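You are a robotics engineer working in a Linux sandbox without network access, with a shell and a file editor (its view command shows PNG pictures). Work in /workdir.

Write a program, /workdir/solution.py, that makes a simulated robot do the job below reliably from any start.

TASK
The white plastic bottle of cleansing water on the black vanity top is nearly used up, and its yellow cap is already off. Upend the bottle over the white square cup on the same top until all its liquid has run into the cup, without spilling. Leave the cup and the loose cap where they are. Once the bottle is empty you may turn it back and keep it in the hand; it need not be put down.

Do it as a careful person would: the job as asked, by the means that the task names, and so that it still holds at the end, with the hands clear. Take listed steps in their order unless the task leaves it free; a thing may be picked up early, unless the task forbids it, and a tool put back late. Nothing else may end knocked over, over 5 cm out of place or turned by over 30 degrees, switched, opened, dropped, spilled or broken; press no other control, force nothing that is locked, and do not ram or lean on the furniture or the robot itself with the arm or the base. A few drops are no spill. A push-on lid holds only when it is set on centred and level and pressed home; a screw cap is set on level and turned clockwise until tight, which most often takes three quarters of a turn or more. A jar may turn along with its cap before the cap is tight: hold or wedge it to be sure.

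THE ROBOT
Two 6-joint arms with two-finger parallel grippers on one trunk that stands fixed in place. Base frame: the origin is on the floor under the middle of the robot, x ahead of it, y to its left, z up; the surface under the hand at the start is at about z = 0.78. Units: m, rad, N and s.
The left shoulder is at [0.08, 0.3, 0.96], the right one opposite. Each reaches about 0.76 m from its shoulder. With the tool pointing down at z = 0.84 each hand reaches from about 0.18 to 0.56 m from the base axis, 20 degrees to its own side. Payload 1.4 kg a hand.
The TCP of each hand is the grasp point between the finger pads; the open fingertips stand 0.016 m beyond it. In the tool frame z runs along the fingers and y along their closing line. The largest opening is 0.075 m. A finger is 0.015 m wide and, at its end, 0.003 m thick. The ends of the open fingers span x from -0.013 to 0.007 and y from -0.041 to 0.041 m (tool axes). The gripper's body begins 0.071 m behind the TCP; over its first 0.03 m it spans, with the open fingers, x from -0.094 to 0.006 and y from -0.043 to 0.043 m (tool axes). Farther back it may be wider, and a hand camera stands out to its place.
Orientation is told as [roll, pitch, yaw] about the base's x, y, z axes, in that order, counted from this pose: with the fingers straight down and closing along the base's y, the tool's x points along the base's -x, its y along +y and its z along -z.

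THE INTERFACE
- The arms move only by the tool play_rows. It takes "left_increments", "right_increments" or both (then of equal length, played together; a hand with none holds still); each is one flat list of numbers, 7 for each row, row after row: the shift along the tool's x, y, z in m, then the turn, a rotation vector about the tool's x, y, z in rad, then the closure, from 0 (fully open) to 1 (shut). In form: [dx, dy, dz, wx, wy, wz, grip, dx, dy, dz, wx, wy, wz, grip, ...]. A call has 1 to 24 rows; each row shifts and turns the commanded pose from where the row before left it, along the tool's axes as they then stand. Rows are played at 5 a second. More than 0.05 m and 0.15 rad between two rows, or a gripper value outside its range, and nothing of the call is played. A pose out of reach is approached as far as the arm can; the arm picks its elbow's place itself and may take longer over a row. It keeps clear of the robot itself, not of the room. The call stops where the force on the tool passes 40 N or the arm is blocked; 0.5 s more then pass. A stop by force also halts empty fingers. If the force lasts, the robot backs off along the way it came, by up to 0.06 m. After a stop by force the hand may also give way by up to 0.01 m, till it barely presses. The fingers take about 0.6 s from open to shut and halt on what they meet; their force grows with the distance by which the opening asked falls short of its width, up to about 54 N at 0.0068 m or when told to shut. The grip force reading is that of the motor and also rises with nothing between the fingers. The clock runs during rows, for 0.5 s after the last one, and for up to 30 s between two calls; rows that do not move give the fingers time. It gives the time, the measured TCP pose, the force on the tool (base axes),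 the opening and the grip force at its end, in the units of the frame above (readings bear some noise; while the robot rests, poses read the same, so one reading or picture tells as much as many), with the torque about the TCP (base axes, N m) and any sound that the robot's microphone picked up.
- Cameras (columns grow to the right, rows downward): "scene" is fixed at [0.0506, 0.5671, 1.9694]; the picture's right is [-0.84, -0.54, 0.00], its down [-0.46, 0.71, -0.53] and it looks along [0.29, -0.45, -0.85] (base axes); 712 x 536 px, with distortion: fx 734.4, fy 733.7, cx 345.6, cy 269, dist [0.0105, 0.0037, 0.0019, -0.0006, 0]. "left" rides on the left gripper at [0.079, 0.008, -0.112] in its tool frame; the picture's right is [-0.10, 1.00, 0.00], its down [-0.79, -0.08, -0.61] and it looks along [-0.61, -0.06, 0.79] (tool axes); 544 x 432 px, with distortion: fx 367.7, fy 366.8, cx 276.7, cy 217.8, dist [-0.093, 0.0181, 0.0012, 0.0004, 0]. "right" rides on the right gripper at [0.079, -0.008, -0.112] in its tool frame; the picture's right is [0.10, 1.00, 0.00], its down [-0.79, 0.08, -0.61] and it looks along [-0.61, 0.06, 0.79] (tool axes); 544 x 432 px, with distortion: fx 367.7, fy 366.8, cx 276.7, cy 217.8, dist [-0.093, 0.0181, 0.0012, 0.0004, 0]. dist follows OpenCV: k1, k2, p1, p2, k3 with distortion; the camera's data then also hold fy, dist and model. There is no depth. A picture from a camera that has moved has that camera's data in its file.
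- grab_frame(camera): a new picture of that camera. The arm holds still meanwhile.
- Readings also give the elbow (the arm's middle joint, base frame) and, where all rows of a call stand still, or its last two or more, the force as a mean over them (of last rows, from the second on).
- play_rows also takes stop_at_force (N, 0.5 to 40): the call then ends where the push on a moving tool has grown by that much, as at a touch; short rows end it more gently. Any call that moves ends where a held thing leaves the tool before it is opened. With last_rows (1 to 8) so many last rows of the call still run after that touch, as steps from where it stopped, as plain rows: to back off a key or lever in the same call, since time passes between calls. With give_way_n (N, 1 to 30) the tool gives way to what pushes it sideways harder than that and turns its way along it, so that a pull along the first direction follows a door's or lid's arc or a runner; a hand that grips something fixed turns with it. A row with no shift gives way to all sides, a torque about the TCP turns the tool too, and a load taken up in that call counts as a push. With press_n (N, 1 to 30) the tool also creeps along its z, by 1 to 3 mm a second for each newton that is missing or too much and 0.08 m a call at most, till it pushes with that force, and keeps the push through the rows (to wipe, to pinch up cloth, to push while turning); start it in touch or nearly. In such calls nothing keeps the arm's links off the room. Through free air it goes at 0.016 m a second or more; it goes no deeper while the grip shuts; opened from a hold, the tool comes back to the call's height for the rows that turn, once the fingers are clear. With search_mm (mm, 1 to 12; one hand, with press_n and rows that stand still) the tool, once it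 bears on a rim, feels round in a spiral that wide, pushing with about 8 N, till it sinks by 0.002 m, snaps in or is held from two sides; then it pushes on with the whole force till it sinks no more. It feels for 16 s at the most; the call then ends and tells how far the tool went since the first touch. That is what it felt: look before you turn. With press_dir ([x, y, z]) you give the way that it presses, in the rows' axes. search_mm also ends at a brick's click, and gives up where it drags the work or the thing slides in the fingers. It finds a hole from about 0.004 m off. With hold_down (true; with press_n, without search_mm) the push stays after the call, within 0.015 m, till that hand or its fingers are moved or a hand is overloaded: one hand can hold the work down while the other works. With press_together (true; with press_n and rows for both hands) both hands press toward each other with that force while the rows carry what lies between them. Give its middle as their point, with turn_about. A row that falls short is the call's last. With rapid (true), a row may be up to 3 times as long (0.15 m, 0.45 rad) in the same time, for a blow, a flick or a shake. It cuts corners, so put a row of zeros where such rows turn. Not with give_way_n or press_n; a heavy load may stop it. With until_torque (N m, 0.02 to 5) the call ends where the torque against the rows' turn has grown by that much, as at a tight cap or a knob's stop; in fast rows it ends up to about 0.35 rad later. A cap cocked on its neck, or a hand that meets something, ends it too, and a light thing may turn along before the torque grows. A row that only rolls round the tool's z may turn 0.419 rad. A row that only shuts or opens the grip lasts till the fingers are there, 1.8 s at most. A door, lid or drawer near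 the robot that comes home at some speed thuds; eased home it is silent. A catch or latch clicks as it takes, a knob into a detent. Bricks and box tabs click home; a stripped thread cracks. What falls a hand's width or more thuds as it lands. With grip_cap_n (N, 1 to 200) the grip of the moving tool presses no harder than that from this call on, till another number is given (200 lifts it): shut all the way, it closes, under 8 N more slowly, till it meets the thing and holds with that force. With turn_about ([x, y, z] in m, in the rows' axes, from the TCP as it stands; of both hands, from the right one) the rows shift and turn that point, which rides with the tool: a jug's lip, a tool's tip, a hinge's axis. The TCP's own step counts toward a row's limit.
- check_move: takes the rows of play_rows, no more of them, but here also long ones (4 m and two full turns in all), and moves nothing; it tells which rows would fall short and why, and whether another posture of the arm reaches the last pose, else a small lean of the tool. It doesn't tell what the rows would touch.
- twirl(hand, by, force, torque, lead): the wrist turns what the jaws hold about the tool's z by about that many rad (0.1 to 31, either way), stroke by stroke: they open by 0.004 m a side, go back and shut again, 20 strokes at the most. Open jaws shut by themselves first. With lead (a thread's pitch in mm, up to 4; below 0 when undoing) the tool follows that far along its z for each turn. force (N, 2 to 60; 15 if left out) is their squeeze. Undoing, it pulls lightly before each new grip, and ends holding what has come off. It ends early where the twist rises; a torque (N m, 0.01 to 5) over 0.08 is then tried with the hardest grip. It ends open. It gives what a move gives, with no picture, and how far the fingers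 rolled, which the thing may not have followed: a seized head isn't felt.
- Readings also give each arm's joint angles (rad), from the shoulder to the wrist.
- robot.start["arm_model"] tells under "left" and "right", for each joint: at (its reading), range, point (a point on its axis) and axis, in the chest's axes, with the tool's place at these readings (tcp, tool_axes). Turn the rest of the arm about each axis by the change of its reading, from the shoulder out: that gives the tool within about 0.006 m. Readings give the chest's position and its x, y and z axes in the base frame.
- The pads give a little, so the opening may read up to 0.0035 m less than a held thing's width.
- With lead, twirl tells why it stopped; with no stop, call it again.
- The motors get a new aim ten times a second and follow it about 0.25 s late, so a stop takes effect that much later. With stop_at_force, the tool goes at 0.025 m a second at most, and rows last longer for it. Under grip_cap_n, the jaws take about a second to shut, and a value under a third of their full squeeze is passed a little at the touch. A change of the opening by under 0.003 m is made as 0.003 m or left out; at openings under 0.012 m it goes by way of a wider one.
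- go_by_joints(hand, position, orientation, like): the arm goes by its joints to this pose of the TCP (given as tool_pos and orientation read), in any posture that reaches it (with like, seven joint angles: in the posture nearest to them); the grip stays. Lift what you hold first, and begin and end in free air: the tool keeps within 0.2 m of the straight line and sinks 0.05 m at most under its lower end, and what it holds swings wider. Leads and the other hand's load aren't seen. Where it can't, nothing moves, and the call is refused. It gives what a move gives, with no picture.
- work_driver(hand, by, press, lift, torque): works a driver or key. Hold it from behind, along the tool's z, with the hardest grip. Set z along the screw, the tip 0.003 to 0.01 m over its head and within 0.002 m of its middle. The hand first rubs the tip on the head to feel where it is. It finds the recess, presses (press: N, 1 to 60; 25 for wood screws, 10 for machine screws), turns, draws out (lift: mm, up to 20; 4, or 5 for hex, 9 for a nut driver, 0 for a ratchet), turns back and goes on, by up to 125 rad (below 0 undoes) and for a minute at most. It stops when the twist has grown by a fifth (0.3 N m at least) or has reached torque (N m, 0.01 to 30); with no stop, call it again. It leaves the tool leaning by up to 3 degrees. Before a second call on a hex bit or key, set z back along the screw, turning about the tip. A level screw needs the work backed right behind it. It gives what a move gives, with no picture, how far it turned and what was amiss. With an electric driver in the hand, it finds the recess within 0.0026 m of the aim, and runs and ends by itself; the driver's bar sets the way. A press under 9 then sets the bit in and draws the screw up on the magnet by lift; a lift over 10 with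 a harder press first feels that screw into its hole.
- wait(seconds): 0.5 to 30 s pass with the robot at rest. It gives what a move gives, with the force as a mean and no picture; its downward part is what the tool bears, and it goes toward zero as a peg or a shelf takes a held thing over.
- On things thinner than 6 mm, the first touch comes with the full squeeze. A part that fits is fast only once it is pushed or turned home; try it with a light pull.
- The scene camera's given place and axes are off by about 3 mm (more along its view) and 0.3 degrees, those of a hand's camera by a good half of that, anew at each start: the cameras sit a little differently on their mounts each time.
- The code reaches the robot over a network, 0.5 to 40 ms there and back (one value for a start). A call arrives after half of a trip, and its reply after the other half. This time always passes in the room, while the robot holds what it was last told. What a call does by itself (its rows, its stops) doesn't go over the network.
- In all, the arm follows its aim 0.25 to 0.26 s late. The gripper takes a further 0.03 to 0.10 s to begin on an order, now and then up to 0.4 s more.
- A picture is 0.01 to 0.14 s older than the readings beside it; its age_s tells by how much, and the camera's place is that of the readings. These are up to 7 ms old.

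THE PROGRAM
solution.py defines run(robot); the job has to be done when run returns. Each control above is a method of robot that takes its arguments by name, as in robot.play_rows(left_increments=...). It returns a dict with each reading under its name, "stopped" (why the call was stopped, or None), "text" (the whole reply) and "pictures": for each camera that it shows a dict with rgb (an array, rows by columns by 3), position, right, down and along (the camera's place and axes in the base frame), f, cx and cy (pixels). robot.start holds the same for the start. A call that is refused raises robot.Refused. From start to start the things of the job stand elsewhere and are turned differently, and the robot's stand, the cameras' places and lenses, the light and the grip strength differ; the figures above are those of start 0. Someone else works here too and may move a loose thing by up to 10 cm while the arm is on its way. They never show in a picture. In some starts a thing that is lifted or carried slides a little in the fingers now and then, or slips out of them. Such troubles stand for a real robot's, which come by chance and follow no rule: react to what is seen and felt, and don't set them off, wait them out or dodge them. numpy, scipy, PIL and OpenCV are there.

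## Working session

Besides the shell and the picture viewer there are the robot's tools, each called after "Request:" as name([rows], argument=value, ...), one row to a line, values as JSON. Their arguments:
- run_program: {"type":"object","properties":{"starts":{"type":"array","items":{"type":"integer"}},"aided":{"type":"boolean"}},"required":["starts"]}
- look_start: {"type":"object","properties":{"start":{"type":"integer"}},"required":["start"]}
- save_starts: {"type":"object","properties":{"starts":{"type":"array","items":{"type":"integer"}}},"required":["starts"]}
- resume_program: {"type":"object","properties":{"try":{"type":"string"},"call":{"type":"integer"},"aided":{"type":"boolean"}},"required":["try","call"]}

Start 0 reads:
time: 0.0
left_tool_pos: [0.4005, 0.2973, 0.9002]
left_orientation: [-0.007, -0.005, -0.01]
left_wrist_force: [0.4, 0.3, 0.4]
left_ft_torque: [-0.02, -0.03, -0.01]
left_gripper_width: 0.0749
left_gripper_force: 0.0
left_joint angles: [0.005, 0.459, 0.0, 1.574, 1.101, 1.564, -0.005]
left_elbow: [0.197, 0.2991, 1.1971]
right_tool_pos: [0.3976, -0.3003, 0.8844]
right_orientation: [0.012, -0.003, 0.0]
right_wrist_force: [-0.1, -0.2, -1.0]
right_ft_torque: [-0.06, -0.01, 0.04]
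right_gripper_width: 0.0749
right_gripper_force: 0.1
right_joint angles: [-0.005, 0.466, 0.0, 1.63, 1.042, 1.559, -0.005]
right_elbow: [0.1991, -0.3009, 1.196]
chest position: [0.0001, 0.0, 0.9599]
chest axes: [[1.0, 0.0, 0.0], [0.0, 1.0, 0.0], [0.0, 0.0, 1.0]]
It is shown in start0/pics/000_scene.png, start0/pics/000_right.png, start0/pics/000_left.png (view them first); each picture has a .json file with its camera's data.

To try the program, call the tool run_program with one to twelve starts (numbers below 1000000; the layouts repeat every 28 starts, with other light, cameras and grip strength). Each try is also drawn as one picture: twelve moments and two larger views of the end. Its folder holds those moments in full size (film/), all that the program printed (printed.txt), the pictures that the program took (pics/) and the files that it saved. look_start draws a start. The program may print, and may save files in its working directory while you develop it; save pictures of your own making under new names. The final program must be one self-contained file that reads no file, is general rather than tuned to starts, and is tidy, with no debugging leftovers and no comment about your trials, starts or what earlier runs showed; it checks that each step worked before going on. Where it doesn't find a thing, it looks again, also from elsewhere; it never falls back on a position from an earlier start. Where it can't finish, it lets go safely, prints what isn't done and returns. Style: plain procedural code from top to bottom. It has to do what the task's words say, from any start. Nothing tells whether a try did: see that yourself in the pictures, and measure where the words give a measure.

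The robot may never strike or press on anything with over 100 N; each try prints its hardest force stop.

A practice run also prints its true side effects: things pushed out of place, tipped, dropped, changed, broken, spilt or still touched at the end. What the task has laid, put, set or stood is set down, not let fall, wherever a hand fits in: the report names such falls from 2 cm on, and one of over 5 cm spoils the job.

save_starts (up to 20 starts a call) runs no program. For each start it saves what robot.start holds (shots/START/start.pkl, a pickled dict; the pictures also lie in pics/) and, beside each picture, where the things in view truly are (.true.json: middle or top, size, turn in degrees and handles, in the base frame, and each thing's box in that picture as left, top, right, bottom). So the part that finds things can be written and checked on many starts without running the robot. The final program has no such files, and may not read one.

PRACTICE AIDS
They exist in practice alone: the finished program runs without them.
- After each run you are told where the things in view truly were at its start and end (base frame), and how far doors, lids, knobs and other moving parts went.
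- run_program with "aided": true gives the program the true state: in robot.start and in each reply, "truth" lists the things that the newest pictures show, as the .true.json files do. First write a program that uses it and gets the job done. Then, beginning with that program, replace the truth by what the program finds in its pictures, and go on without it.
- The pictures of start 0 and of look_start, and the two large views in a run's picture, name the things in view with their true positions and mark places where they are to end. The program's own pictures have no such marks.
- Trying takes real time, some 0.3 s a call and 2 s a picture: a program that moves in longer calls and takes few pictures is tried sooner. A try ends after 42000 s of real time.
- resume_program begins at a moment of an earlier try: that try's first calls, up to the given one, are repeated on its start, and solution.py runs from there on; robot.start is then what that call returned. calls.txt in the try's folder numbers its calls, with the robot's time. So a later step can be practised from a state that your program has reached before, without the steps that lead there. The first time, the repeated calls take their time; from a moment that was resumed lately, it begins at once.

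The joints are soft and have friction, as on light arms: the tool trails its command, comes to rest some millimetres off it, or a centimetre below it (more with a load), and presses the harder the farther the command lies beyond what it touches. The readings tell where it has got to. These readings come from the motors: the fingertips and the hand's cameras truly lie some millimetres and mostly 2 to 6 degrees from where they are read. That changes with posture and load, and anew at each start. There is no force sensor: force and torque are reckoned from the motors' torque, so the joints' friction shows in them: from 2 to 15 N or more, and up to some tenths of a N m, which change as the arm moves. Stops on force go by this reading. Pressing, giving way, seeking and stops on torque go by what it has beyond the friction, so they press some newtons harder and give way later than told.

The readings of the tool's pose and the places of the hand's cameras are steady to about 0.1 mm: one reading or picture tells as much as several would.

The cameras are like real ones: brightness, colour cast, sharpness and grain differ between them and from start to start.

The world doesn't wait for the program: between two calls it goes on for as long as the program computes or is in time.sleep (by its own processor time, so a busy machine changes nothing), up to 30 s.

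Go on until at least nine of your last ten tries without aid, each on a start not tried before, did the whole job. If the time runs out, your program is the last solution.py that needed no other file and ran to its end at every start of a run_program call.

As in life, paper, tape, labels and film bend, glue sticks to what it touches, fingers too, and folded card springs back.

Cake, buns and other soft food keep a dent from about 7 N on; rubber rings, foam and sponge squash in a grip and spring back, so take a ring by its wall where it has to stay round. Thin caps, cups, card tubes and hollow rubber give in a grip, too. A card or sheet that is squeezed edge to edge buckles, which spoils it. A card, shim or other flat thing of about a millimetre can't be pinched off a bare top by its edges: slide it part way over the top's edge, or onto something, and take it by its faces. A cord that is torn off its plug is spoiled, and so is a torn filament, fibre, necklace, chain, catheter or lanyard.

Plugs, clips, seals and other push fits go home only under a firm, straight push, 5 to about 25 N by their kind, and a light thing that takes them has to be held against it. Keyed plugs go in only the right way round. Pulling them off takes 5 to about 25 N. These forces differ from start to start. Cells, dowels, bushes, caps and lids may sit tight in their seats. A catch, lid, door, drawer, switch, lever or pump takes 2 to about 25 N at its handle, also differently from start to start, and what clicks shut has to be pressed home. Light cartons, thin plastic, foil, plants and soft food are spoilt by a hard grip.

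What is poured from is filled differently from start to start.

```bash
cd /workdir; ls -laR . | head -50; cat start0/pics/*.json; nproc; free -g; python3 -c "import cv2, scipy, numpy; print(cv2.__version__, scipy.__version__, numpy.__version__)"
```

```text
.:
total 16
drwxr-xr-x  4 agent agent 4096 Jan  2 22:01 .
drwxr-xr-x 22 root  root  4096 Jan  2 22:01 ..
drwxr-xr-x  2 agent agent 4096 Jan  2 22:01 pics
drwxr-xr-x  3 agent agent 4096 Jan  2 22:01 start0

./pics:
total 8
drwxr-xr-x 2 agent agent 4096 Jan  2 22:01 .
drwxr-xr-x 4 agent agent 4096 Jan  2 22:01 ..

./start0:
total 12
drwxr-xr-x 3 agent agent 4096 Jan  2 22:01 .
drwxr-xr-x 4 agent agent 4096 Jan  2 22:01 ..
drwxr-xr-x 2 agent agent 4096 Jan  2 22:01 pics

./start0/pics:
total 1244
drwxr-xr-x 2 agent agent   4096 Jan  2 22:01 .
drwxr-xr-x 3 agent agent   4096 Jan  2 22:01 ..
-rw-r--r-- 1 agent agent    275 Jan  1  1970 000_left.json
-rw-r--r-- 1 agent agent 280517 Jan  1  1970 000_left.png
-rw-r--r-- 1 agent agent    275 Jan  1  1970 000_right.json
-rw-r--r-- 1 agent agent 306479 Jan  1  1970 000_right.png
-rw-r--r-- 1 agent agent    276 Jan  1  1970 000_scene.json
-rw-r--r-- 1 agent agent 661170 Jan  1  1970 000_scene.png
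{"position": [0.3213, 0.3069, 1.0118], "right": [0.1089, 0.994, -0.0062], "down": [0.782, -0.0819, 0.6179], "along": [0.6137, -0.0721, -0.7863], "f": 367.7, "cx": 276.7, "cy": 217.8, "fy": 366.8, "dist": [-0.093, 0.0181, 0.0012, 0.0004, 0], "model": "radial", "age_s": 0.099}{"position": [0.3177, -0.3085, 0.9959], "right": [-0.0959, 0.9954, 0.0107], "down": [0.7842, 0.069, 0.6167], "along": [0.6131, 0.0676, -0.7872], "f": 367.7, "cx": 276.7, "cy": 217.8, "fy": 366.8, "dist": [-0.093, 0.0181, 0.0012, 0.0004, 0], "model": "radial", "age_s": 0.068}{"position": [0.0506, 0.5671, 1.9694], "right": [-0.8425, -0.5387, 0.0], "down": [-0.4557, 0.7127, -0.5332], "along": [0.2873, -0.4493, -0.846], "f": 734.4, "cx": 345.6, "cy": 269.0, "fy": 733.7, "dist": [0.0105, 0.0037, 0.0019, -0.0006, 0], "model": "radial", "age_s": 0.078}2
               total        used        free      shared  buff/cache   available
Mem:               3           0           3           0           0           3
Swap:              0           0           0
4.12.0 1.16.1 2.3.5
```

View /workdir/start0/pics/000_scene.png

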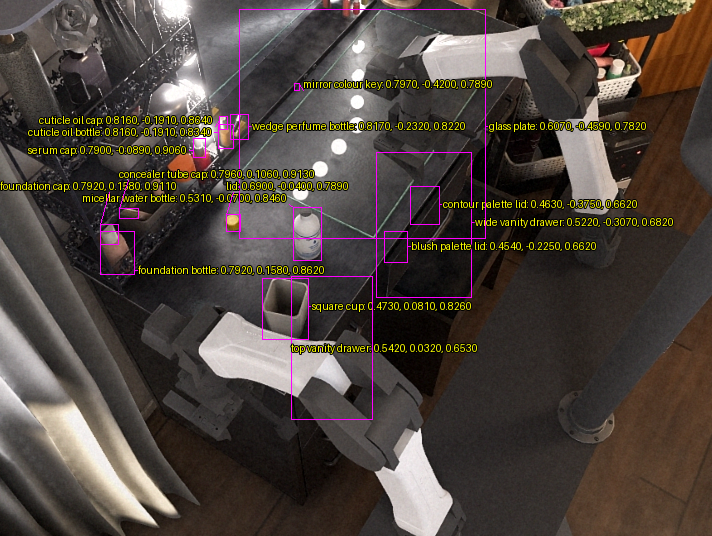

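View /workdir/start0/pics/000_right.png

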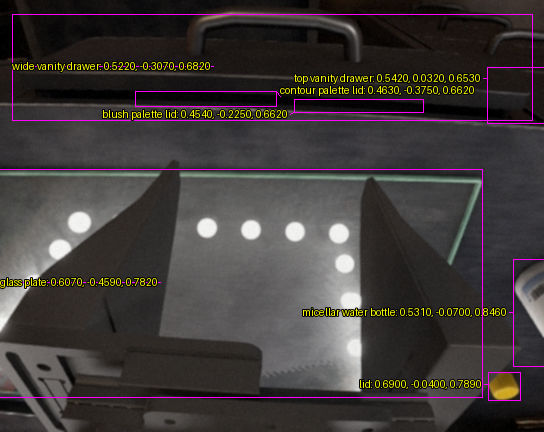

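View /workdir/start0/pics/000_left.png

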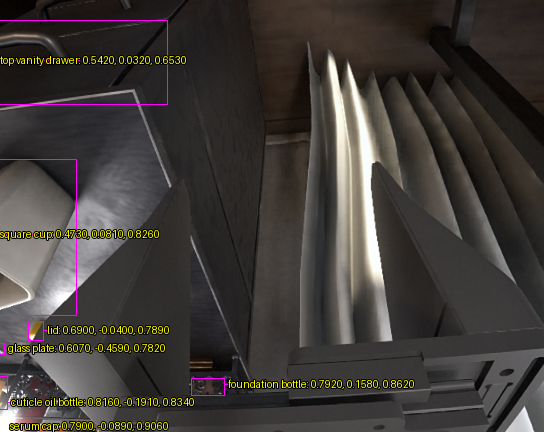

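Request:
save_starts(starts=[0,1,2,3,4,5,6,7,8,9,10,11,12,13,14,15,16,17,18,19])

```text
shots/0: start.pkl, pics/000_scene.true.json, pics/000_right.true.json, pics/000_left.true.json
shots/1: start.pkl, pics/000_scene.true.json, pics/000_right.true.json, pics/000_left.true.json
shots/2: start.pkl, pics/000_scene.true.json, pics/000_right.true.json, pics/000_left.true.json
shots/3: start.pkl, pics/000_scene.true.json, pics/000_right.true.json, pics/000_left.true.json
shots/4: start.pkl, pics/000_scene.true.json, pics/000_right.true.json, pics/000_left.true.json
shots/5: start.pkl, pics/000_scene.true.json, pics/000_right.true.json, pics/000_left.true.json
shots/6: start.pkl, pics/000_scene.true.json, pics/000_right.true.json, pics/000_left.true.json
shots/7: start.pkl, pics/000_scene.true.json, pics/000_right.true.json, pics/000_left.true.json
shots/8: start.pkl, pics/000_scene.true.json, pics/000_right.true.json, pics/000_left.true.json
shots/9: start.pkl, pics/000_scene.true.json, pics/000_right.true.json, pics/000_left.true.json
shots/10: start.pkl, pics/000_scene.true.json, pics/000_right.true.json, pics/000_left.true.json
shots/11: start.pkl, pics/000_scene.true.json, pics/000_right.true.json, pics/000_left.true.json
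shots/12: start.pkl, pics/000_scene.true.json, pics/000_right.true.json, pics/000_left.true.json
shots/13: start.pkl, pics/000_scene.true.json, pics/000_right.true.json, pics/000_left.true.json
shots/14: start.pkl, pics/000_scene.true.json, pics/000_right.true.json, pics/000_left.true.json
shots/15: start.pkl, pics/000_scene.true.json, pics/000_right.true.json, pics/000_left.true.json
shots/16: start.pkl, pics/000_scene.true.json, pics/000_right.true.json, pics/000_left.true.json
shots/17: start.pkl, pics/000_scene.true.json, pics/000_right.true.json, pics/000_left.true.json
shots/18: start.pkl, pics/000_scene.true.json, pics/000_right.true.json, pics/000_left.true.json
shots/19: start.pkl, pics/000_scene.true.json, pics/000_right.true.json, pics/000_left.true.json
```

```bash
cd /workdir; ls -R shots/0; cat shots/0/pics/000_scene.true.json; echo; python3 -c "
import pickle
d=pickle.load(open('shots/0/start.pkl','rb'))
for k,v in d.items():
    if k=='pictures':
        for c,p in v.items(): print(c,{a:(b if a!='rgb' else b.shape) for a,b in p.items()})
    else: print(k,':',v)
"
```

```text
shots/0:
pics
start.pkl

shots/0/pics:
000_left.json
000_left.png
000_left.true.json
000_right.json
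000_right.png
000_right.true.json
000_scene.json
000_scene.png
000_scene.true.json
{"time_s": 0.0, "things": [{"name": "micellar water bottle", "centre": [0.531, -0.07, 0.846], "size": [0.048, 0.048, 0.133], "yaw": -112.0, "tilt": 0, "foot_top_z": [0.78, 0.913], "box": [293, 207, 321, 260]}, {"name": "square cup", "centre": [0.473, 0.081, 0.826], "size": [0.072, 0.068, 0.092], "yaw": -72.0, "tilt": 0, "foot_top_z": [0.78, 0.872], "box": [262, 278, 308, 339]}, {"name": "wide vanity drawer", "centre": [0.522, -0.307, 0.682], "handles": [[0.357, -0.306, 0.702]], "moves": "slides", "axis": [-1.0, 0.0, 0.0], "now": 0.024, "shut_open": [0.0, 0.281], "box": [376, 152, 471, 297]}, {"name": "blush palette lid", "centre": [0.454, -0.225, 0.662], "handles": [[0.417, -0.229, 0.662]], "moves": "turns", "axis": [-0.1, 0.99, 0.0], "pivot": [0.491, -0.221, 0.658], "now": -0.0, "shut_open": [0.0, 130.0], "box": [384, 231, 407, 262]}, {"name": "contour palette lid", "centre": [0.463, -0.375, 0.662], "handles": [[0.421, -0.368, 0.662]], "moves": "turns", "axis": [0.16, 0.99, 0.0], "pivot": [0.505, -0.382, 0.658], "now": -0.0, "shut_open": [0.0, 130.0], "box": [410, 186, 439, 224]}, {"name": "glass plate", "centre": [0.607, -0.459, 0.782], "size": [0.606, 0.318, 0.005], "yaw": -88.0, "tilt": 0, "foot_top_z": [0.78, 0.785], "box": [239, 9, 485, 238]}, {"name": "top vanity drawer", "centre": [0.542, 0.032, 0.653], "handles": [[0.379, 0.032, 0.674]], "moves": "slides", "axis": [-1.0, 0.0, 0.0], "now": 0.0, "shut_open": [0.0, 0.281], "box": [291, 276, 372, 419]}, {"name": "lid", "centre": [0.69, -0.04, 0.789], "size": [0.028, 0.028, 0.018], "yaw": -90.0, "tilt": 0, "foot_top_z": [0.78, 0.798], "box": [226, 214, 240, 231]}, {"name": "foundation cap", "centre": [0.792, 0.158, 0.911], "size": [0.025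, 0.025, 0.03], "yaw": -90.0, "tilt": 0, "foot_top_z": [0.896, 0.926], "box": [100, 224, 118, 244]}, {"name": "foundation bottle", "centre": [0.792, 0.158, 0.862], "size": [0.041, 0.041, 0.104], "yaw": -90.0, "tilt": 0, "foot_top_z": [0.81, 0.914], "box": [100, 231, 134, 274]}, {"name": "mirror colour key", "centre": [0.797, -0.42, 0.789], "handles": [[0.795, -0.42, 0.789]], "moves": "slides", "axis": [1.0, 0.0, 0.0], "now": -0.0, "shut_open": [0.0, 0.002], "box": [294, 83, 299, 90]}, {"name": "wedge perfume bottle", "centre": [0.817, -0.232, 0.822], "size": [0.044, 0.018, 0.048], "yaw": -90.0, "tilt": 0, "foot_top_z": [0.798, 0.846], "box": [230, 114, 248, 139]}, {"name": "cuticle oil cap", "centre": [0.816, -0.191, 0.864], "size": [0.013, 0.013, 0.026], "yaw": -90.0, "tilt": 0, "foot_top_z": [0.851, 0.877], "box": [219, 116, 227, 129]}, {"name": "cuticle oil bottle", "centre": [0.816, -0.191, 0.834], "size": [0.021, 0.021, 0.071], "yaw": -90.0, "tilt": 0, "foot_top_z": [0.798, 0.869], "box": [218, 124, 233, 148]}, {"name": "concealer tube cap", "centre": [0.796, 0.106, 0.913], "size": [0.014, 0.014, 0.05], "yaw": -90.0, "tilt": 32, "foot_top_z": [0.888, 0.938], "box": [119, 208, 138, 218]}, {"name": "serum cap", "centre": [0.79, -0.089, 0.906], "size": [0.019, 0.019, 0.04], "yaw": -90.0, "tilt": 0, "foot_top_z": [0.886, 0.926], "box": [193, 138, 205, 157]}]}
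stopped : None
text : time: 0.0
left_tool_pos: [0.4005, 0.2973, 0.9002]
left_orientation: [-0.007, -0.005, -0.01]
left_wrist_force: [0.4, 0.3, 0.4]
left_ft_torque: [-0.02, -0.03, -0.01]
left_gripper_width: 0.0749
left_gripper_force: 0.0
left_joint angles: [0.005, 0.459, 0.0, 1.574, 1.101, 1.564, -0.005]
left_elbow: [0.197, 0.2991, 1.1971]
right_tool_pos: [0.3976, -0.3003, 0.8844]
right_orientation: [0.012, -0.003, 0.0]
right_wrist_force: [-0.1, -0.2, -1.0]
right_ft_torque: [-0.06, -0.01, 0.04]
right_gripper_width: 0.0749
right_gripper_force: 0.1
right_joint angles: [-0.005, 0.466, 0.0, 1.63, 1.042, 1.559, -0.005]
right_elbow: [0.1991, -0.3009, 1.196]
chest position: [0.0001, 0.0, 0.9599]
chest axes: [[1.0, 0.0, 0.0], [0.0, 1.0, 0.0], [0.0, 0.0, 1.0]]
time : 0.0
left_tool_pos : [0.4005, 0.2973, 0.9002]
left_orientation : [-0.007, -0.005, -0.01]
left_wrist_force : [0.4, 0.3, 0.4]
left_ft_torque : [-0.02, -0.03, -0.01]
left_gripper_width : 0.0749
left_gripper_force : 0.0
left_joint angles : [0.005, 0.459, 0.0, 1.574, 1.101, 1.564, -0.005]
left_elbow : [0.197, 0.2991, 1.1971]
right_tool_pos : [0.3976, -0.3003, 0.8844]
right_orientation : [0.012, -0.003, 0.0]
right_wrist_force : [-0.1, -0.2, -1.0]
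right_ft_torque : [-0.06, -0.01, 0.04]
right_gripper_width : 0.0749
right_gripper_force : 0.1
right_joint angles : [-0.005, 0.466, 0.0, 1.63, 1.042, 1.559, -0.005]
right_elbow : [0.1991, -0.3009, 1.196]
chest position : [0.0001, 0.0, 0.9599]
chest axes : [[1.0, 0.0, 0.0], [0.0, 1.0, 0.0], [0.0, 0.0, 1.0]]
scene {'position': array([0.0506, 0.5671, 1.9694]), 'right': array([-0.8425, -0.5387,  0.    ]), 'down': array([-0.4557,  0.7127, -0.5332]), 'along': array([ 0.2873, -0.4493, -0.846 ]), 'f': 734.4, 'cx': 345.6, 'cy': 269.0, 'fy': 733.7, 'dist': array([ 0.0105,  0.0037,  0.0019, -0.0006,  0.    ]), 'model': 'radial', 'age_s': 0.078, 'rgb': (536, 712, 3)}
right {'position': array([ 0.3177, -0.3085,  0.9959]), 'right': array([-0.0959,  0.9954,  0.0107]), 'down': array([0.7842, 0.069 , 0.6167]), 'along': array([ 0.6131,  0.0676, -0.7872]), 'f': 367.7, 'cx': 276.7, 'cy': 217.8, 'fy': 366.8, 'dist': array([-0.093 ,  0.0181,  0.0012,  0.0004,  0.    ]), 'model': 'radial', 'age_s': 0.068, 'rgb': (432, 544, 3)}
left {'position': array([0.3213, 0.3069, 1.0118]), 'right': array([ 0.1089,  0.994 , -0.0062]), 'down': array([ 0.782 , -0.0819,  0.6179]), 'along': array([ 0.6137, -0.0721, -0.7863]), 'f': 367.7, 'cx': 276.7, 'cy': 217.8, 'fy': 366.8, 'dist': array([-0.093 ,  0.0181,  0.0012,  0.0004,  0.    ]), 'model': 'radial', 'age_s': 0.099, 'rgb': (432, 544, 3)}
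arm_model : {'left': {'at': [0.00541, 0.45902, 0.0, 1.57516, 1.1013, 1.56451, -0.00471], 'range': [[-2.58309, 3.01942], [-1.53589, 2.05949], [0.0, 0.0], [0.03491, 3.05433], [-1.53589, 1.53589], [0.03491, 3.10669], [-2.05949, 2.05949]], 'point': [[0.06, 0.3, -0.0409], [0.08, 0.2999, 0.0], [0.08, 0.2999, 0.0], [0.197, 0.2992, 0.2367], [0.443, 0.2979, 0.1808], [0.4829, 0.2977, 0.1071], [0.4436, 0.2977, 0.0715]], 'axis': [[0.0, 0.0, -1.0], [0.0053, 1.0, 0.0], [0.0, 0.0, 0.0], [0.0053, 1.0, 0.0], [0.0053, 1.0, 0.0], [1.0, -0.0053, 0.0061], [-0.006, 0.0063, 1.0]], 'slides': [False, False, False, False, False, False, False], 'tcp': [0.4004, 0.2973, -0.0597], 'tool_axes': [[-0.9999, 0.01, -0.0061], [0.01, 0.9999, -0.0063], [0.006, -0.0063, -1.0]]}, 'right': {'at': [-0.00541, 0.46618, 0.0, 1.62996, 1.04126, 1.55893, -0.00541], 'range': [[-2.58309, 3.01942], [-1.53589, 2.05949], [0.0, 0.0], [0.03491, 3.05433], [-1.53589, 1.53589], [0.03491, 3.10669], [-2.05949, 2.05949]], 'point': [[0.06, -0.3, -0.0409], [0.08, -0.3001, 0.0], [0.08, -0.3001, 0.0], [0.1986, -0.3007, 0.2358], [0.4407, -0.302, 0.1649], [0.4805, -0.3023, 0.0911], [0.4412, -0.3016, 0.0556]], 'axis': [[0.0, 0.0, 1.0], [0.0054, 1.0, 0.0], [0.0, 0.0, 0.0], [0.0054, 1.0, 0.0], [0.0054, 1.0, 0.0], [-1.0, 0.0054, -0.0043], [0.0043, 0.0119, -0.9999]], 'slides': [False, False, False, False, False, False, False], 'tcp': [0.3977, -0.3001, -0.0756], 'tool_axes': [[-1.0, -0.0001, -0.0043], [-0.0001, 0.9999, 0.0119], [0.0043, 0.0119, -0.9999]]}}
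```

Request:
save_starts(starts=[20,21,22,23,24,25,26,27,28,29,30,31,32,33,34,35,36,37,38,39])

```text
shots/20: start.pkl, pics/000_scene.true.json, pics/000_right.true.json, pics/000_left.true.json
shots/21: start.pkl, pics/000_scene.true.json, pics/000_right.true.json, pics/000_left.true.json
shots/22: start.pkl, pics/000_scene.true.json, pics/000_right.true.json, pics/000_left.true.json
shots/23: start.pkl, pics/000_scene.true.json, pics/000_right.true.json, pics/000_left.true.json
shots/24: start.pkl, pics/000_scene.true.json, pics/000_right.true.json, pics/000_left.true.json
shots/25: start.pkl, pics/000_scene.true.json, pics/000_right.true.json, pics/000_left.true.json
shots/26: start.pkl, pics/000_scene.true.json, pics/000_right.true.json, pics/000_left.true.json
shots/27: start.pkl, pics/000_scene.true.json, pics/000_right.true.json, pics/000_left.true.json
shots/28: start.pkl, pics/000_scene.true.json, pics/000_right.true.json, pics/000_left.true.json
shots/29: start.pkl, pics/000_scene.true.json, pics/000_right.true.json, pics/000_left.true.json
shots/30: start.pkl, pics/000_scene.true.json, pics/000_right.true.json, pics/000_left.true.json
shots/31: start.pkl, pics/000_scene.true.json, pics/000_right.true.json, pics/000_left.true.json
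shots/32: start.pkl, pics/000_scene.true.json, pics/000_right.true.json, pics/000_left.true.json
shots/33: start.pkl, pics/000_scene.true.json, pics/000_right.true.json, pics/000_left.true.json
shots/34: start.pkl, pics/000_scene.true.json, pics/000_right.true.json, pics/000_left.true.json
shots/35: start.pkl, pics/000_scene.true.json, pics/000_right.true.json, pics/000_left.true.json
shots/36: start.pkl, pics/000_scene.true.json, pics/000_right.true.json, pics/000_left.true.json
shots/37: start.pkl, pics/000_scene.true.json, pics/000_right.true.json, pics/000_left.true.json
shots/38: start.pkl, pics/000_scene.true.json, pics/000_right.true.json, pics/000_left.true.json
shots/39: start.pkl, pics/000_scene.true.json, pics/000_right.true.json, pics/000_left.true.json
```

```bash
cd /workdir; cat > lst.py <<'E'
import pickle,json,glob,os
for s in sorted(int(x) for x in os.listdir('shots')):
    d=pickle.load(open(f'shots/{s}/start.pkl','rb'))
    T={}
    for c in ['scene','left','right']:
        for t in json.load(open(f'shots/{s}/pics/000_{c}.true.json'))['things']: T.setdefault(t['name'],t)
    b=T.get('micellar water bottle');c=T.get('square cup');l=T.get('lid');g=T.get('glass plate')
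    sc=[t['name'] for t in json.load(open(f'shots/{s}/pics/000_scene.true.json'))['things']]
    print(s,'B',b and (b['centre'],b['size'],b['yaw']),'C',c and (c['centre'],c['size'],c['yaw']),'L',l and l['centre'],'G',g and (g['centre'],g['yaw']), d['pictures']['scene']['position'], 'micellar water bottle' in sc, 'square cup' in sc)
E
python3 lst.py
```

```text
0 B ([0.531, -0.07, 0.846], [0.048, 0.048, 0.133], -112.0) C ([0.473, 0.081, 0.826], [0.072, 0.068, 0.092], -72.0) L [0.69, -0.04, 0.789] G ([0.607, -0.459, 0.782], -88.0) [0.0506 0.5671 1.9694] True True
1 B ([0.453, -0.162, 0.846], [0.048, 0.048, 0.133], 126.0) C ([0.458, 0.054, 0.826], [0.072, 0.068, 0.092], 123.0) L [0.69, -0.09, 0.789] G ([0.607, -0.509, 0.782], -88.0) [0.7298 1.2282 1.9   ] True True
2 B ([0.62, -0.068, 0.846], [0.048, 0.048, 0.133], -66.0) C ([0.535, 0.054, 0.826], [0.072, 0.068, 0.092], -164.0) L [0.69, 0.01, 0.789] G ([0.607, -0.409, 0.782], -88.0) [0.1961 0.4748 1.6246] True True
3 B ([0.498, -0.092, 0.846], [0.048, 0.048, 0.133], 104.0) C ([0.631, 0.081, 0.826], [0.072, 0.068, 0.092], -67.0) L [0.74, -0.04, 0.789] G ([0.657, -0.459, 0.782], -88.0) [-0.0207  0.5931  1.9014] True True
4 B ([0.672, -0.031, 0.846], [0.048, 0.048, 0.133], -93.0) C ([0.507, 0.03, 0.826], [0.072, 0.068, 0.092], 90.0) L None G ([0.657, -0.409, 0.782], -88.0) [0.8218 0.9487 1.5968] True True
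5 B ([0.681, -0.02, 0.846], [0.048, 0.048, 0.133], 171.0) C ([0.5, -0.014, 0.826], [0.072, 0.068, 0.092], -3.0) L [0.74, -0.09, 0.789] G ([0.657, -0.509, 0.782], -88.0) [0.2282 0.9556 1.629 ] True True
6 B ([0.653, -0.097, 0.846], [0.048, 0.048, 0.133], -179.0) C ([0.435, -0.031, 0.826], [0.072, 0.068, 0.092], -89.0) L [0.69, -0.04, 0.789] G ([0.607, -0.459, 0.782], -88.0) [ 0.427  -0.4852  1.6734] True True
7 B ([0.505, -0.025, 0.846], [0.048, 0.048, 0.133], 9.0) C ([0.654, 0.077, 0.826], [0.072, 0.068, 0.092], 132.0) L [0.69, -0.04, 0.789] G ([0.607, -0.459, 0.782], -88.0) [0.2074 0.4737 1.6333] True True
8 B ([0.521, 0.022, 0.846], [0.048, 0.048, 0.133], 56.0) C ([0.607, 0.145, 0.826], [0.072, 0.068, 0.092], -158.0) L None G ([0.657, -0.409, 0.782], -88.0) [ 0.0469 -0.6496  1.8915] True True
9 B ([0.546, -0.082, 0.846], [0.048, 0.048, 0.133], 179.0) C ([0.628, 0.134, 0.826], [0.072, 0.068, 0.092], -156.0) L [0.74, -0.04, 0.789] G ([0.657, -0.459, 0.782], -88.0) [0.4858 0.6472 1.5157] True True
10 B ([0.623, -0.063, 0.846], [0.048, 0.048, 0.133], -27.0) C ([0.621, 0.056, 0.826], [0.072, 0.068, 0.092], -135.0) L None G ([0.757, -0.409, 0.782], -88.0) [0.5938 1.0173 1.5954] True True
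11 B ([0.454, -0.076, 0.846], [0.048, 0.048, 0.133], -96.0) C ([0.611, -0.042, 0.826], [0.072, 0.068, 0.092], -27.0) L [0.69, -0.09, 0.789] G ([0.607, -0.509, 0.782], -88.0) [0.7737 0.8957 1.6651] True True
12 B ([0.506, -0.037, 0.846], [0.048, 0.048, 0.133], 147.0) C ([0.607, -0.052, 0.826], [0.072, 0.068, 0.092], -157.0) L [0.69, -0.04, 0.789] G ([0.607, -0.459, 0.782], -88.0) [0.2713 0.4997 1.6339] True True
13 B ([0.504, -0.006, 0.846], [0.048, 0.048, 0.133], 2.0) C ([0.572, 0.193, 0.826], [0.072, 0.068, 0.092], -166.0) L None G ([0.657, -0.409, 0.782], -88.0) [0.8067 1.2543 1.8605] True True
14 B ([0.514, 0.029, 0.846], [0.048, 0.048, 0.133], 32.0) C ([0.581, 0.163, 0.826], [0.072, 0.068, 0.092], 96.0) L None G ([0.657, -0.409, 0.782], -88.0) [ 0.208  -0.6469  1.9599] True True
15 B ([0.491, -0.013, 0.846], [0.048, 0.048, 0.133], -12.0) C ([0.633, 0.13, 0.826], [0.072, 0.068, 0.092], 26.0) L [0.69, -0.04, 0.789] G ([0.607, -0.459, 0.782], -88.0) [0.4547 0.6275 1.5351] True True
16 B ([0.618, 0.081, 0.846], [0.048, 0.048, 0.133], -77.0) C ([0.531, 0.03, 0.826], [0.072, 0.068, 0.092], -166.0) L [0.64, 0.01, 0.789] G ([0.557, -0.409, 0.782], -88.0) [ 0.4294 -0.9515  1.6875] True True
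17 B ([0.632, -0.061, 0.846], [0.048, 0.048, 0.133], -158.0) C ([0.433, 0.104, 0.826], [0.072, 0.068, 0.092], -36.0) L [0.64, 0.01, 0.789] G ([0.557, -0.409, 0.782], -88.0) [ 0.2484 -0.7592  1.8793] True True
18 B ([0.671, -0.035, 0.846], [0.048, 0.048, 0.133], 9.0) C ([0.564, 0.103, 0.826], [0.072, 0.068, 0.092], 29.0) L [0.74, -0.09, 0.789] G ([0.657, -0.509, 0.782], -88.0) [ 0.181  -0.4658  1.6198] True True
19 B ([0.53, -0.105, 0.846], [0.048, 0.048, 0.133], -14.0) C ([0.553, 0.105, 0.826], [0.072, 0.068, 0.092], -148.0) L [0.74, -0.09, 0.789] G ([0.657, -0.509, 0.782], -88.0) [0.4079 0.9462 1.6843] True True
20 B ([0.388, -0.067, 0.846], [0.048, 0.048, 0.133], 171.0) C ([0.595, 0.12, 0.826], [0.072, 0.068, 0.092], -90.0) L None G ([0.557, -0.459, 0.782], -88.0) [0.2221 0.9734 1.6216] True True
21 B ([0.544, -0.107, 0.846], [0.048, 0.048, 0.133], -44.0) C ([0.601, 0.049, 0.826], [0.072, 0.068, 0.092], 148.0) L [0.74, -0.09, 0.789] G ([0.657, -0.509, 0.782], -88.0) [0.2002 0.4876 1.6146] True True
22 B ([0.42, -0.105, 0.846], [0.048, 0.048, 0.133], -173.0) C ([0.405, 0.135, 0.826], [0.072, 0.068, 0.092], -23.0) L [0.64, -0.04, 0.789] G ([0.557, -0.459, 0.782], -88.0) [-0.6998 -1.2965  2.2802] True True
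23 B ([0.621, -0.002, 0.846], [0.048, 0.048, 0.133], -123.0) C ([0.477, -0.075, 0.826], [0.072, 0.068, 0.092], 144.0) L None G ([0.607, -0.509, 0.782], -88.0) [0.1989 0.5641 1.5496] True True
24 B ([0.612, -0.119, 0.846], [0.048, 0.048, 0.133], 22.0) C ([0.59, 0.044, 0.826], [0.072, 0.068, 0.092], 93.0) L [0.64, -0.04, 0.789] G ([0.557, -0.459, 0.782], -88.0) [0.3886 0.4734 1.686 ] True True
25 B ([0.478, -0.071, 0.846], [0.048, 0.048, 0.133], 109.0) C ([0.438, 0.047, 0.826], [0.072, 0.068, 0.092], -124.0) L [0.69, -0.04, 0.789] G ([0.607, -0.459, 0.782], -88.0) [ 0.5813 -0.4168  1.6811] True True
26 B ([0.45, 0.061, 0.846], [0.048, 0.048, 0.133], -130.0) C ([0.635, 0.134, 0.826], [0.072, 0.068, 0.092], -6.0) L [0.64, 0.01, 0.789] G ([0.557, -0.409, 0.782], -88.0) [ 0.2545 -0.5797  1.5499] True True
27 B ([0.586, -0.01, 0.846], [0.048, 0.048, 0.133], -53.0) C ([0.479, 0.044, 0.826], [0.072, 0.068, 0.092], -69.0) L [0.69, -0.04, 0.789] G ([0.607, -0.459, 0.782], -88.0) [ 0.1667 -0.5292  1.5676] True True
28 B ([0.531, -0.07, 0.846], [0.048, 0.048, 0.133], -112.0) C ([0.473, 0.081, 0.826], [0.072, 0.068, 0.092], -72.0) L [0.69, -0.04, 0.789] G ([0.607, -0.459, 0.782], -88.0) [0.0675 0.5707 1.9783] True True
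29 B ([0.453, -0.162, 0.846], [0.048, 0.048, 0.133], 126.0) C ([0.458, 0.054, 0.826], [0.072, 0.068, 0.092], 123.0) L [0.69, -0.09, 0.789] G ([0.607, -0.509, 0.782], -88.0) [-0.9664 -1.0684  2.1748] True True
30 B ([0.62, -0.068, 0.846], [0.048, 0.048, 0.133], -66.0) C ([0.535, 0.054, 0.826], [0.072, 0.068, 0.092], -164.0) L [0.69, 0.01, 0.789] G ([0.607, -0.409, 0.782], -88.0) [ 0.307  -0.5544  1.5966] True True
31 B ([0.498, -0.092, 0.846], [0.048, 0.048, 0.133], 104.0) C ([0.631, 0.081, 0.826], [0.072, 0.068, 0.092], -67.0) L [0.74, -0.04, 0.789] G ([0.657, -0.459, 0.782], -88.0) [0.6449 1.6646 2.2261] True True
32 B ([0.672, -0.031, 0.846], [0.048, 0.048, 0.133], -93.0) C ([0.507, 0.03, 0.826], [0.072, 0.068, 0.092], 90.0) L None G ([0.657, -0.409, 0.782], -88.0) [0.2068 0.3834 1.6938] True True
33 B ([0.681, -0.02, 0.846], [0.048, 0.048, 0.133], 171.0) C ([0.5, -0.014, 0.826], [0.072, 0.068, 0.092], -3.0) L None G ([0.657, -0.509, 0.782], -88.0) [-0.241   1.4621  2.2847] True True
34 B ([0.653, -0.097, 0.846], [0.048, 0.048, 0.133], -179.0) C ([0.435, -0.031, 0.826], [0.072, 0.068, 0.092], -89.0) L [0.69, -0.04, 0.789] G ([0.607, -0.459, 0.782], -88.0) [0.5588 0.6701 1.4424] True True
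35 B ([0.505, -0.025, 0.846], [0.048, 0.048, 0.133], 9.0) C ([0.654, 0.077, 0.826], [0.072, 0.068, 0.092], 132.0) L [0.69, -0.04, 0.789] G ([0.607, -0.459, 0.782], -88.0) [0.7008 0.9764 1.6074] True True
36 B ([0.521, 0.022, 0.846], [0.048, 0.048, 0.133], 56.0) C ([0.607, 0.145, 0.826], [0.072, 0.068, 0.092], -158.0) L None G ([0.657, -0.409, 0.782], -88.0) [ 0.2854 -0.4592  1.6696] True True
37 B ([0.546, -0.082, 0.846], [0.048, 0.048, 0.133], 179.0) C ([0.628, 0.134, 0.826], [0.072, 0.068, 0.092], -156.0) L [0.74, -0.04, 0.789] G ([0.657, -0.459, 0.782], -88.0) [ 0.172  -0.6043  1.9749] True True
38 B ([0.623, -0.063, 0.846], [0.048, 0.048, 0.133], -27.0) C ([0.621, 0.056, 0.826], [0.072, 0.068, 0.092], -135.0) L None G ([0.757, -0.409, 0.782], -88.0) [0.2436 0.402  1.6933] True True
39 B ([0.454, -0.076, 0.846], [0.048, 0.048, 0.133], -96.0) C ([0.611, -0.042, 0.826], [0.072, 0.068, 0.092], -27.0) L [0.69, -0.09, 0.789] G ([0.607, -0.509, 0.782], -88.0) [ 0.1889 -0.4379  1.6587] True True
```

```bash
cd /workdir; cat > mont.py <<'E'
import pickle,sys,numpy as np,cv2
def mont(ims,n,name):
    h=max(i.shape[0] for i in ims);w=max(i.shape[1] for i in ims)
    r=(len(ims)+n-1)//n
    M=np.zeros((r*h,n*w,3),np.uint8)
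    for k,i in enumerate(ims): M[k//n*h:k//n*h+i.shape[0],k%n*w:k%n*w+i.shape[1]]=i
    cv2.imwrite(name,M[...,::-1])
if __name__=='__main__':
  for g in range(4):
    ims=[]
    for s in range(g*9,g*9+9):
        d=pickle.load(open(f'shots/{s}/start.pkl','rb'))
        im=d['pictures']['scene']['rgb'].copy()
        cv2.putText(im,str(s),(10,30),0,1,(255,255,0),2)
        ims.append(im)
    mont(ims,3,f'pics/m{g}.png')
E
python3 mont.py
```

```text
(no output)
```

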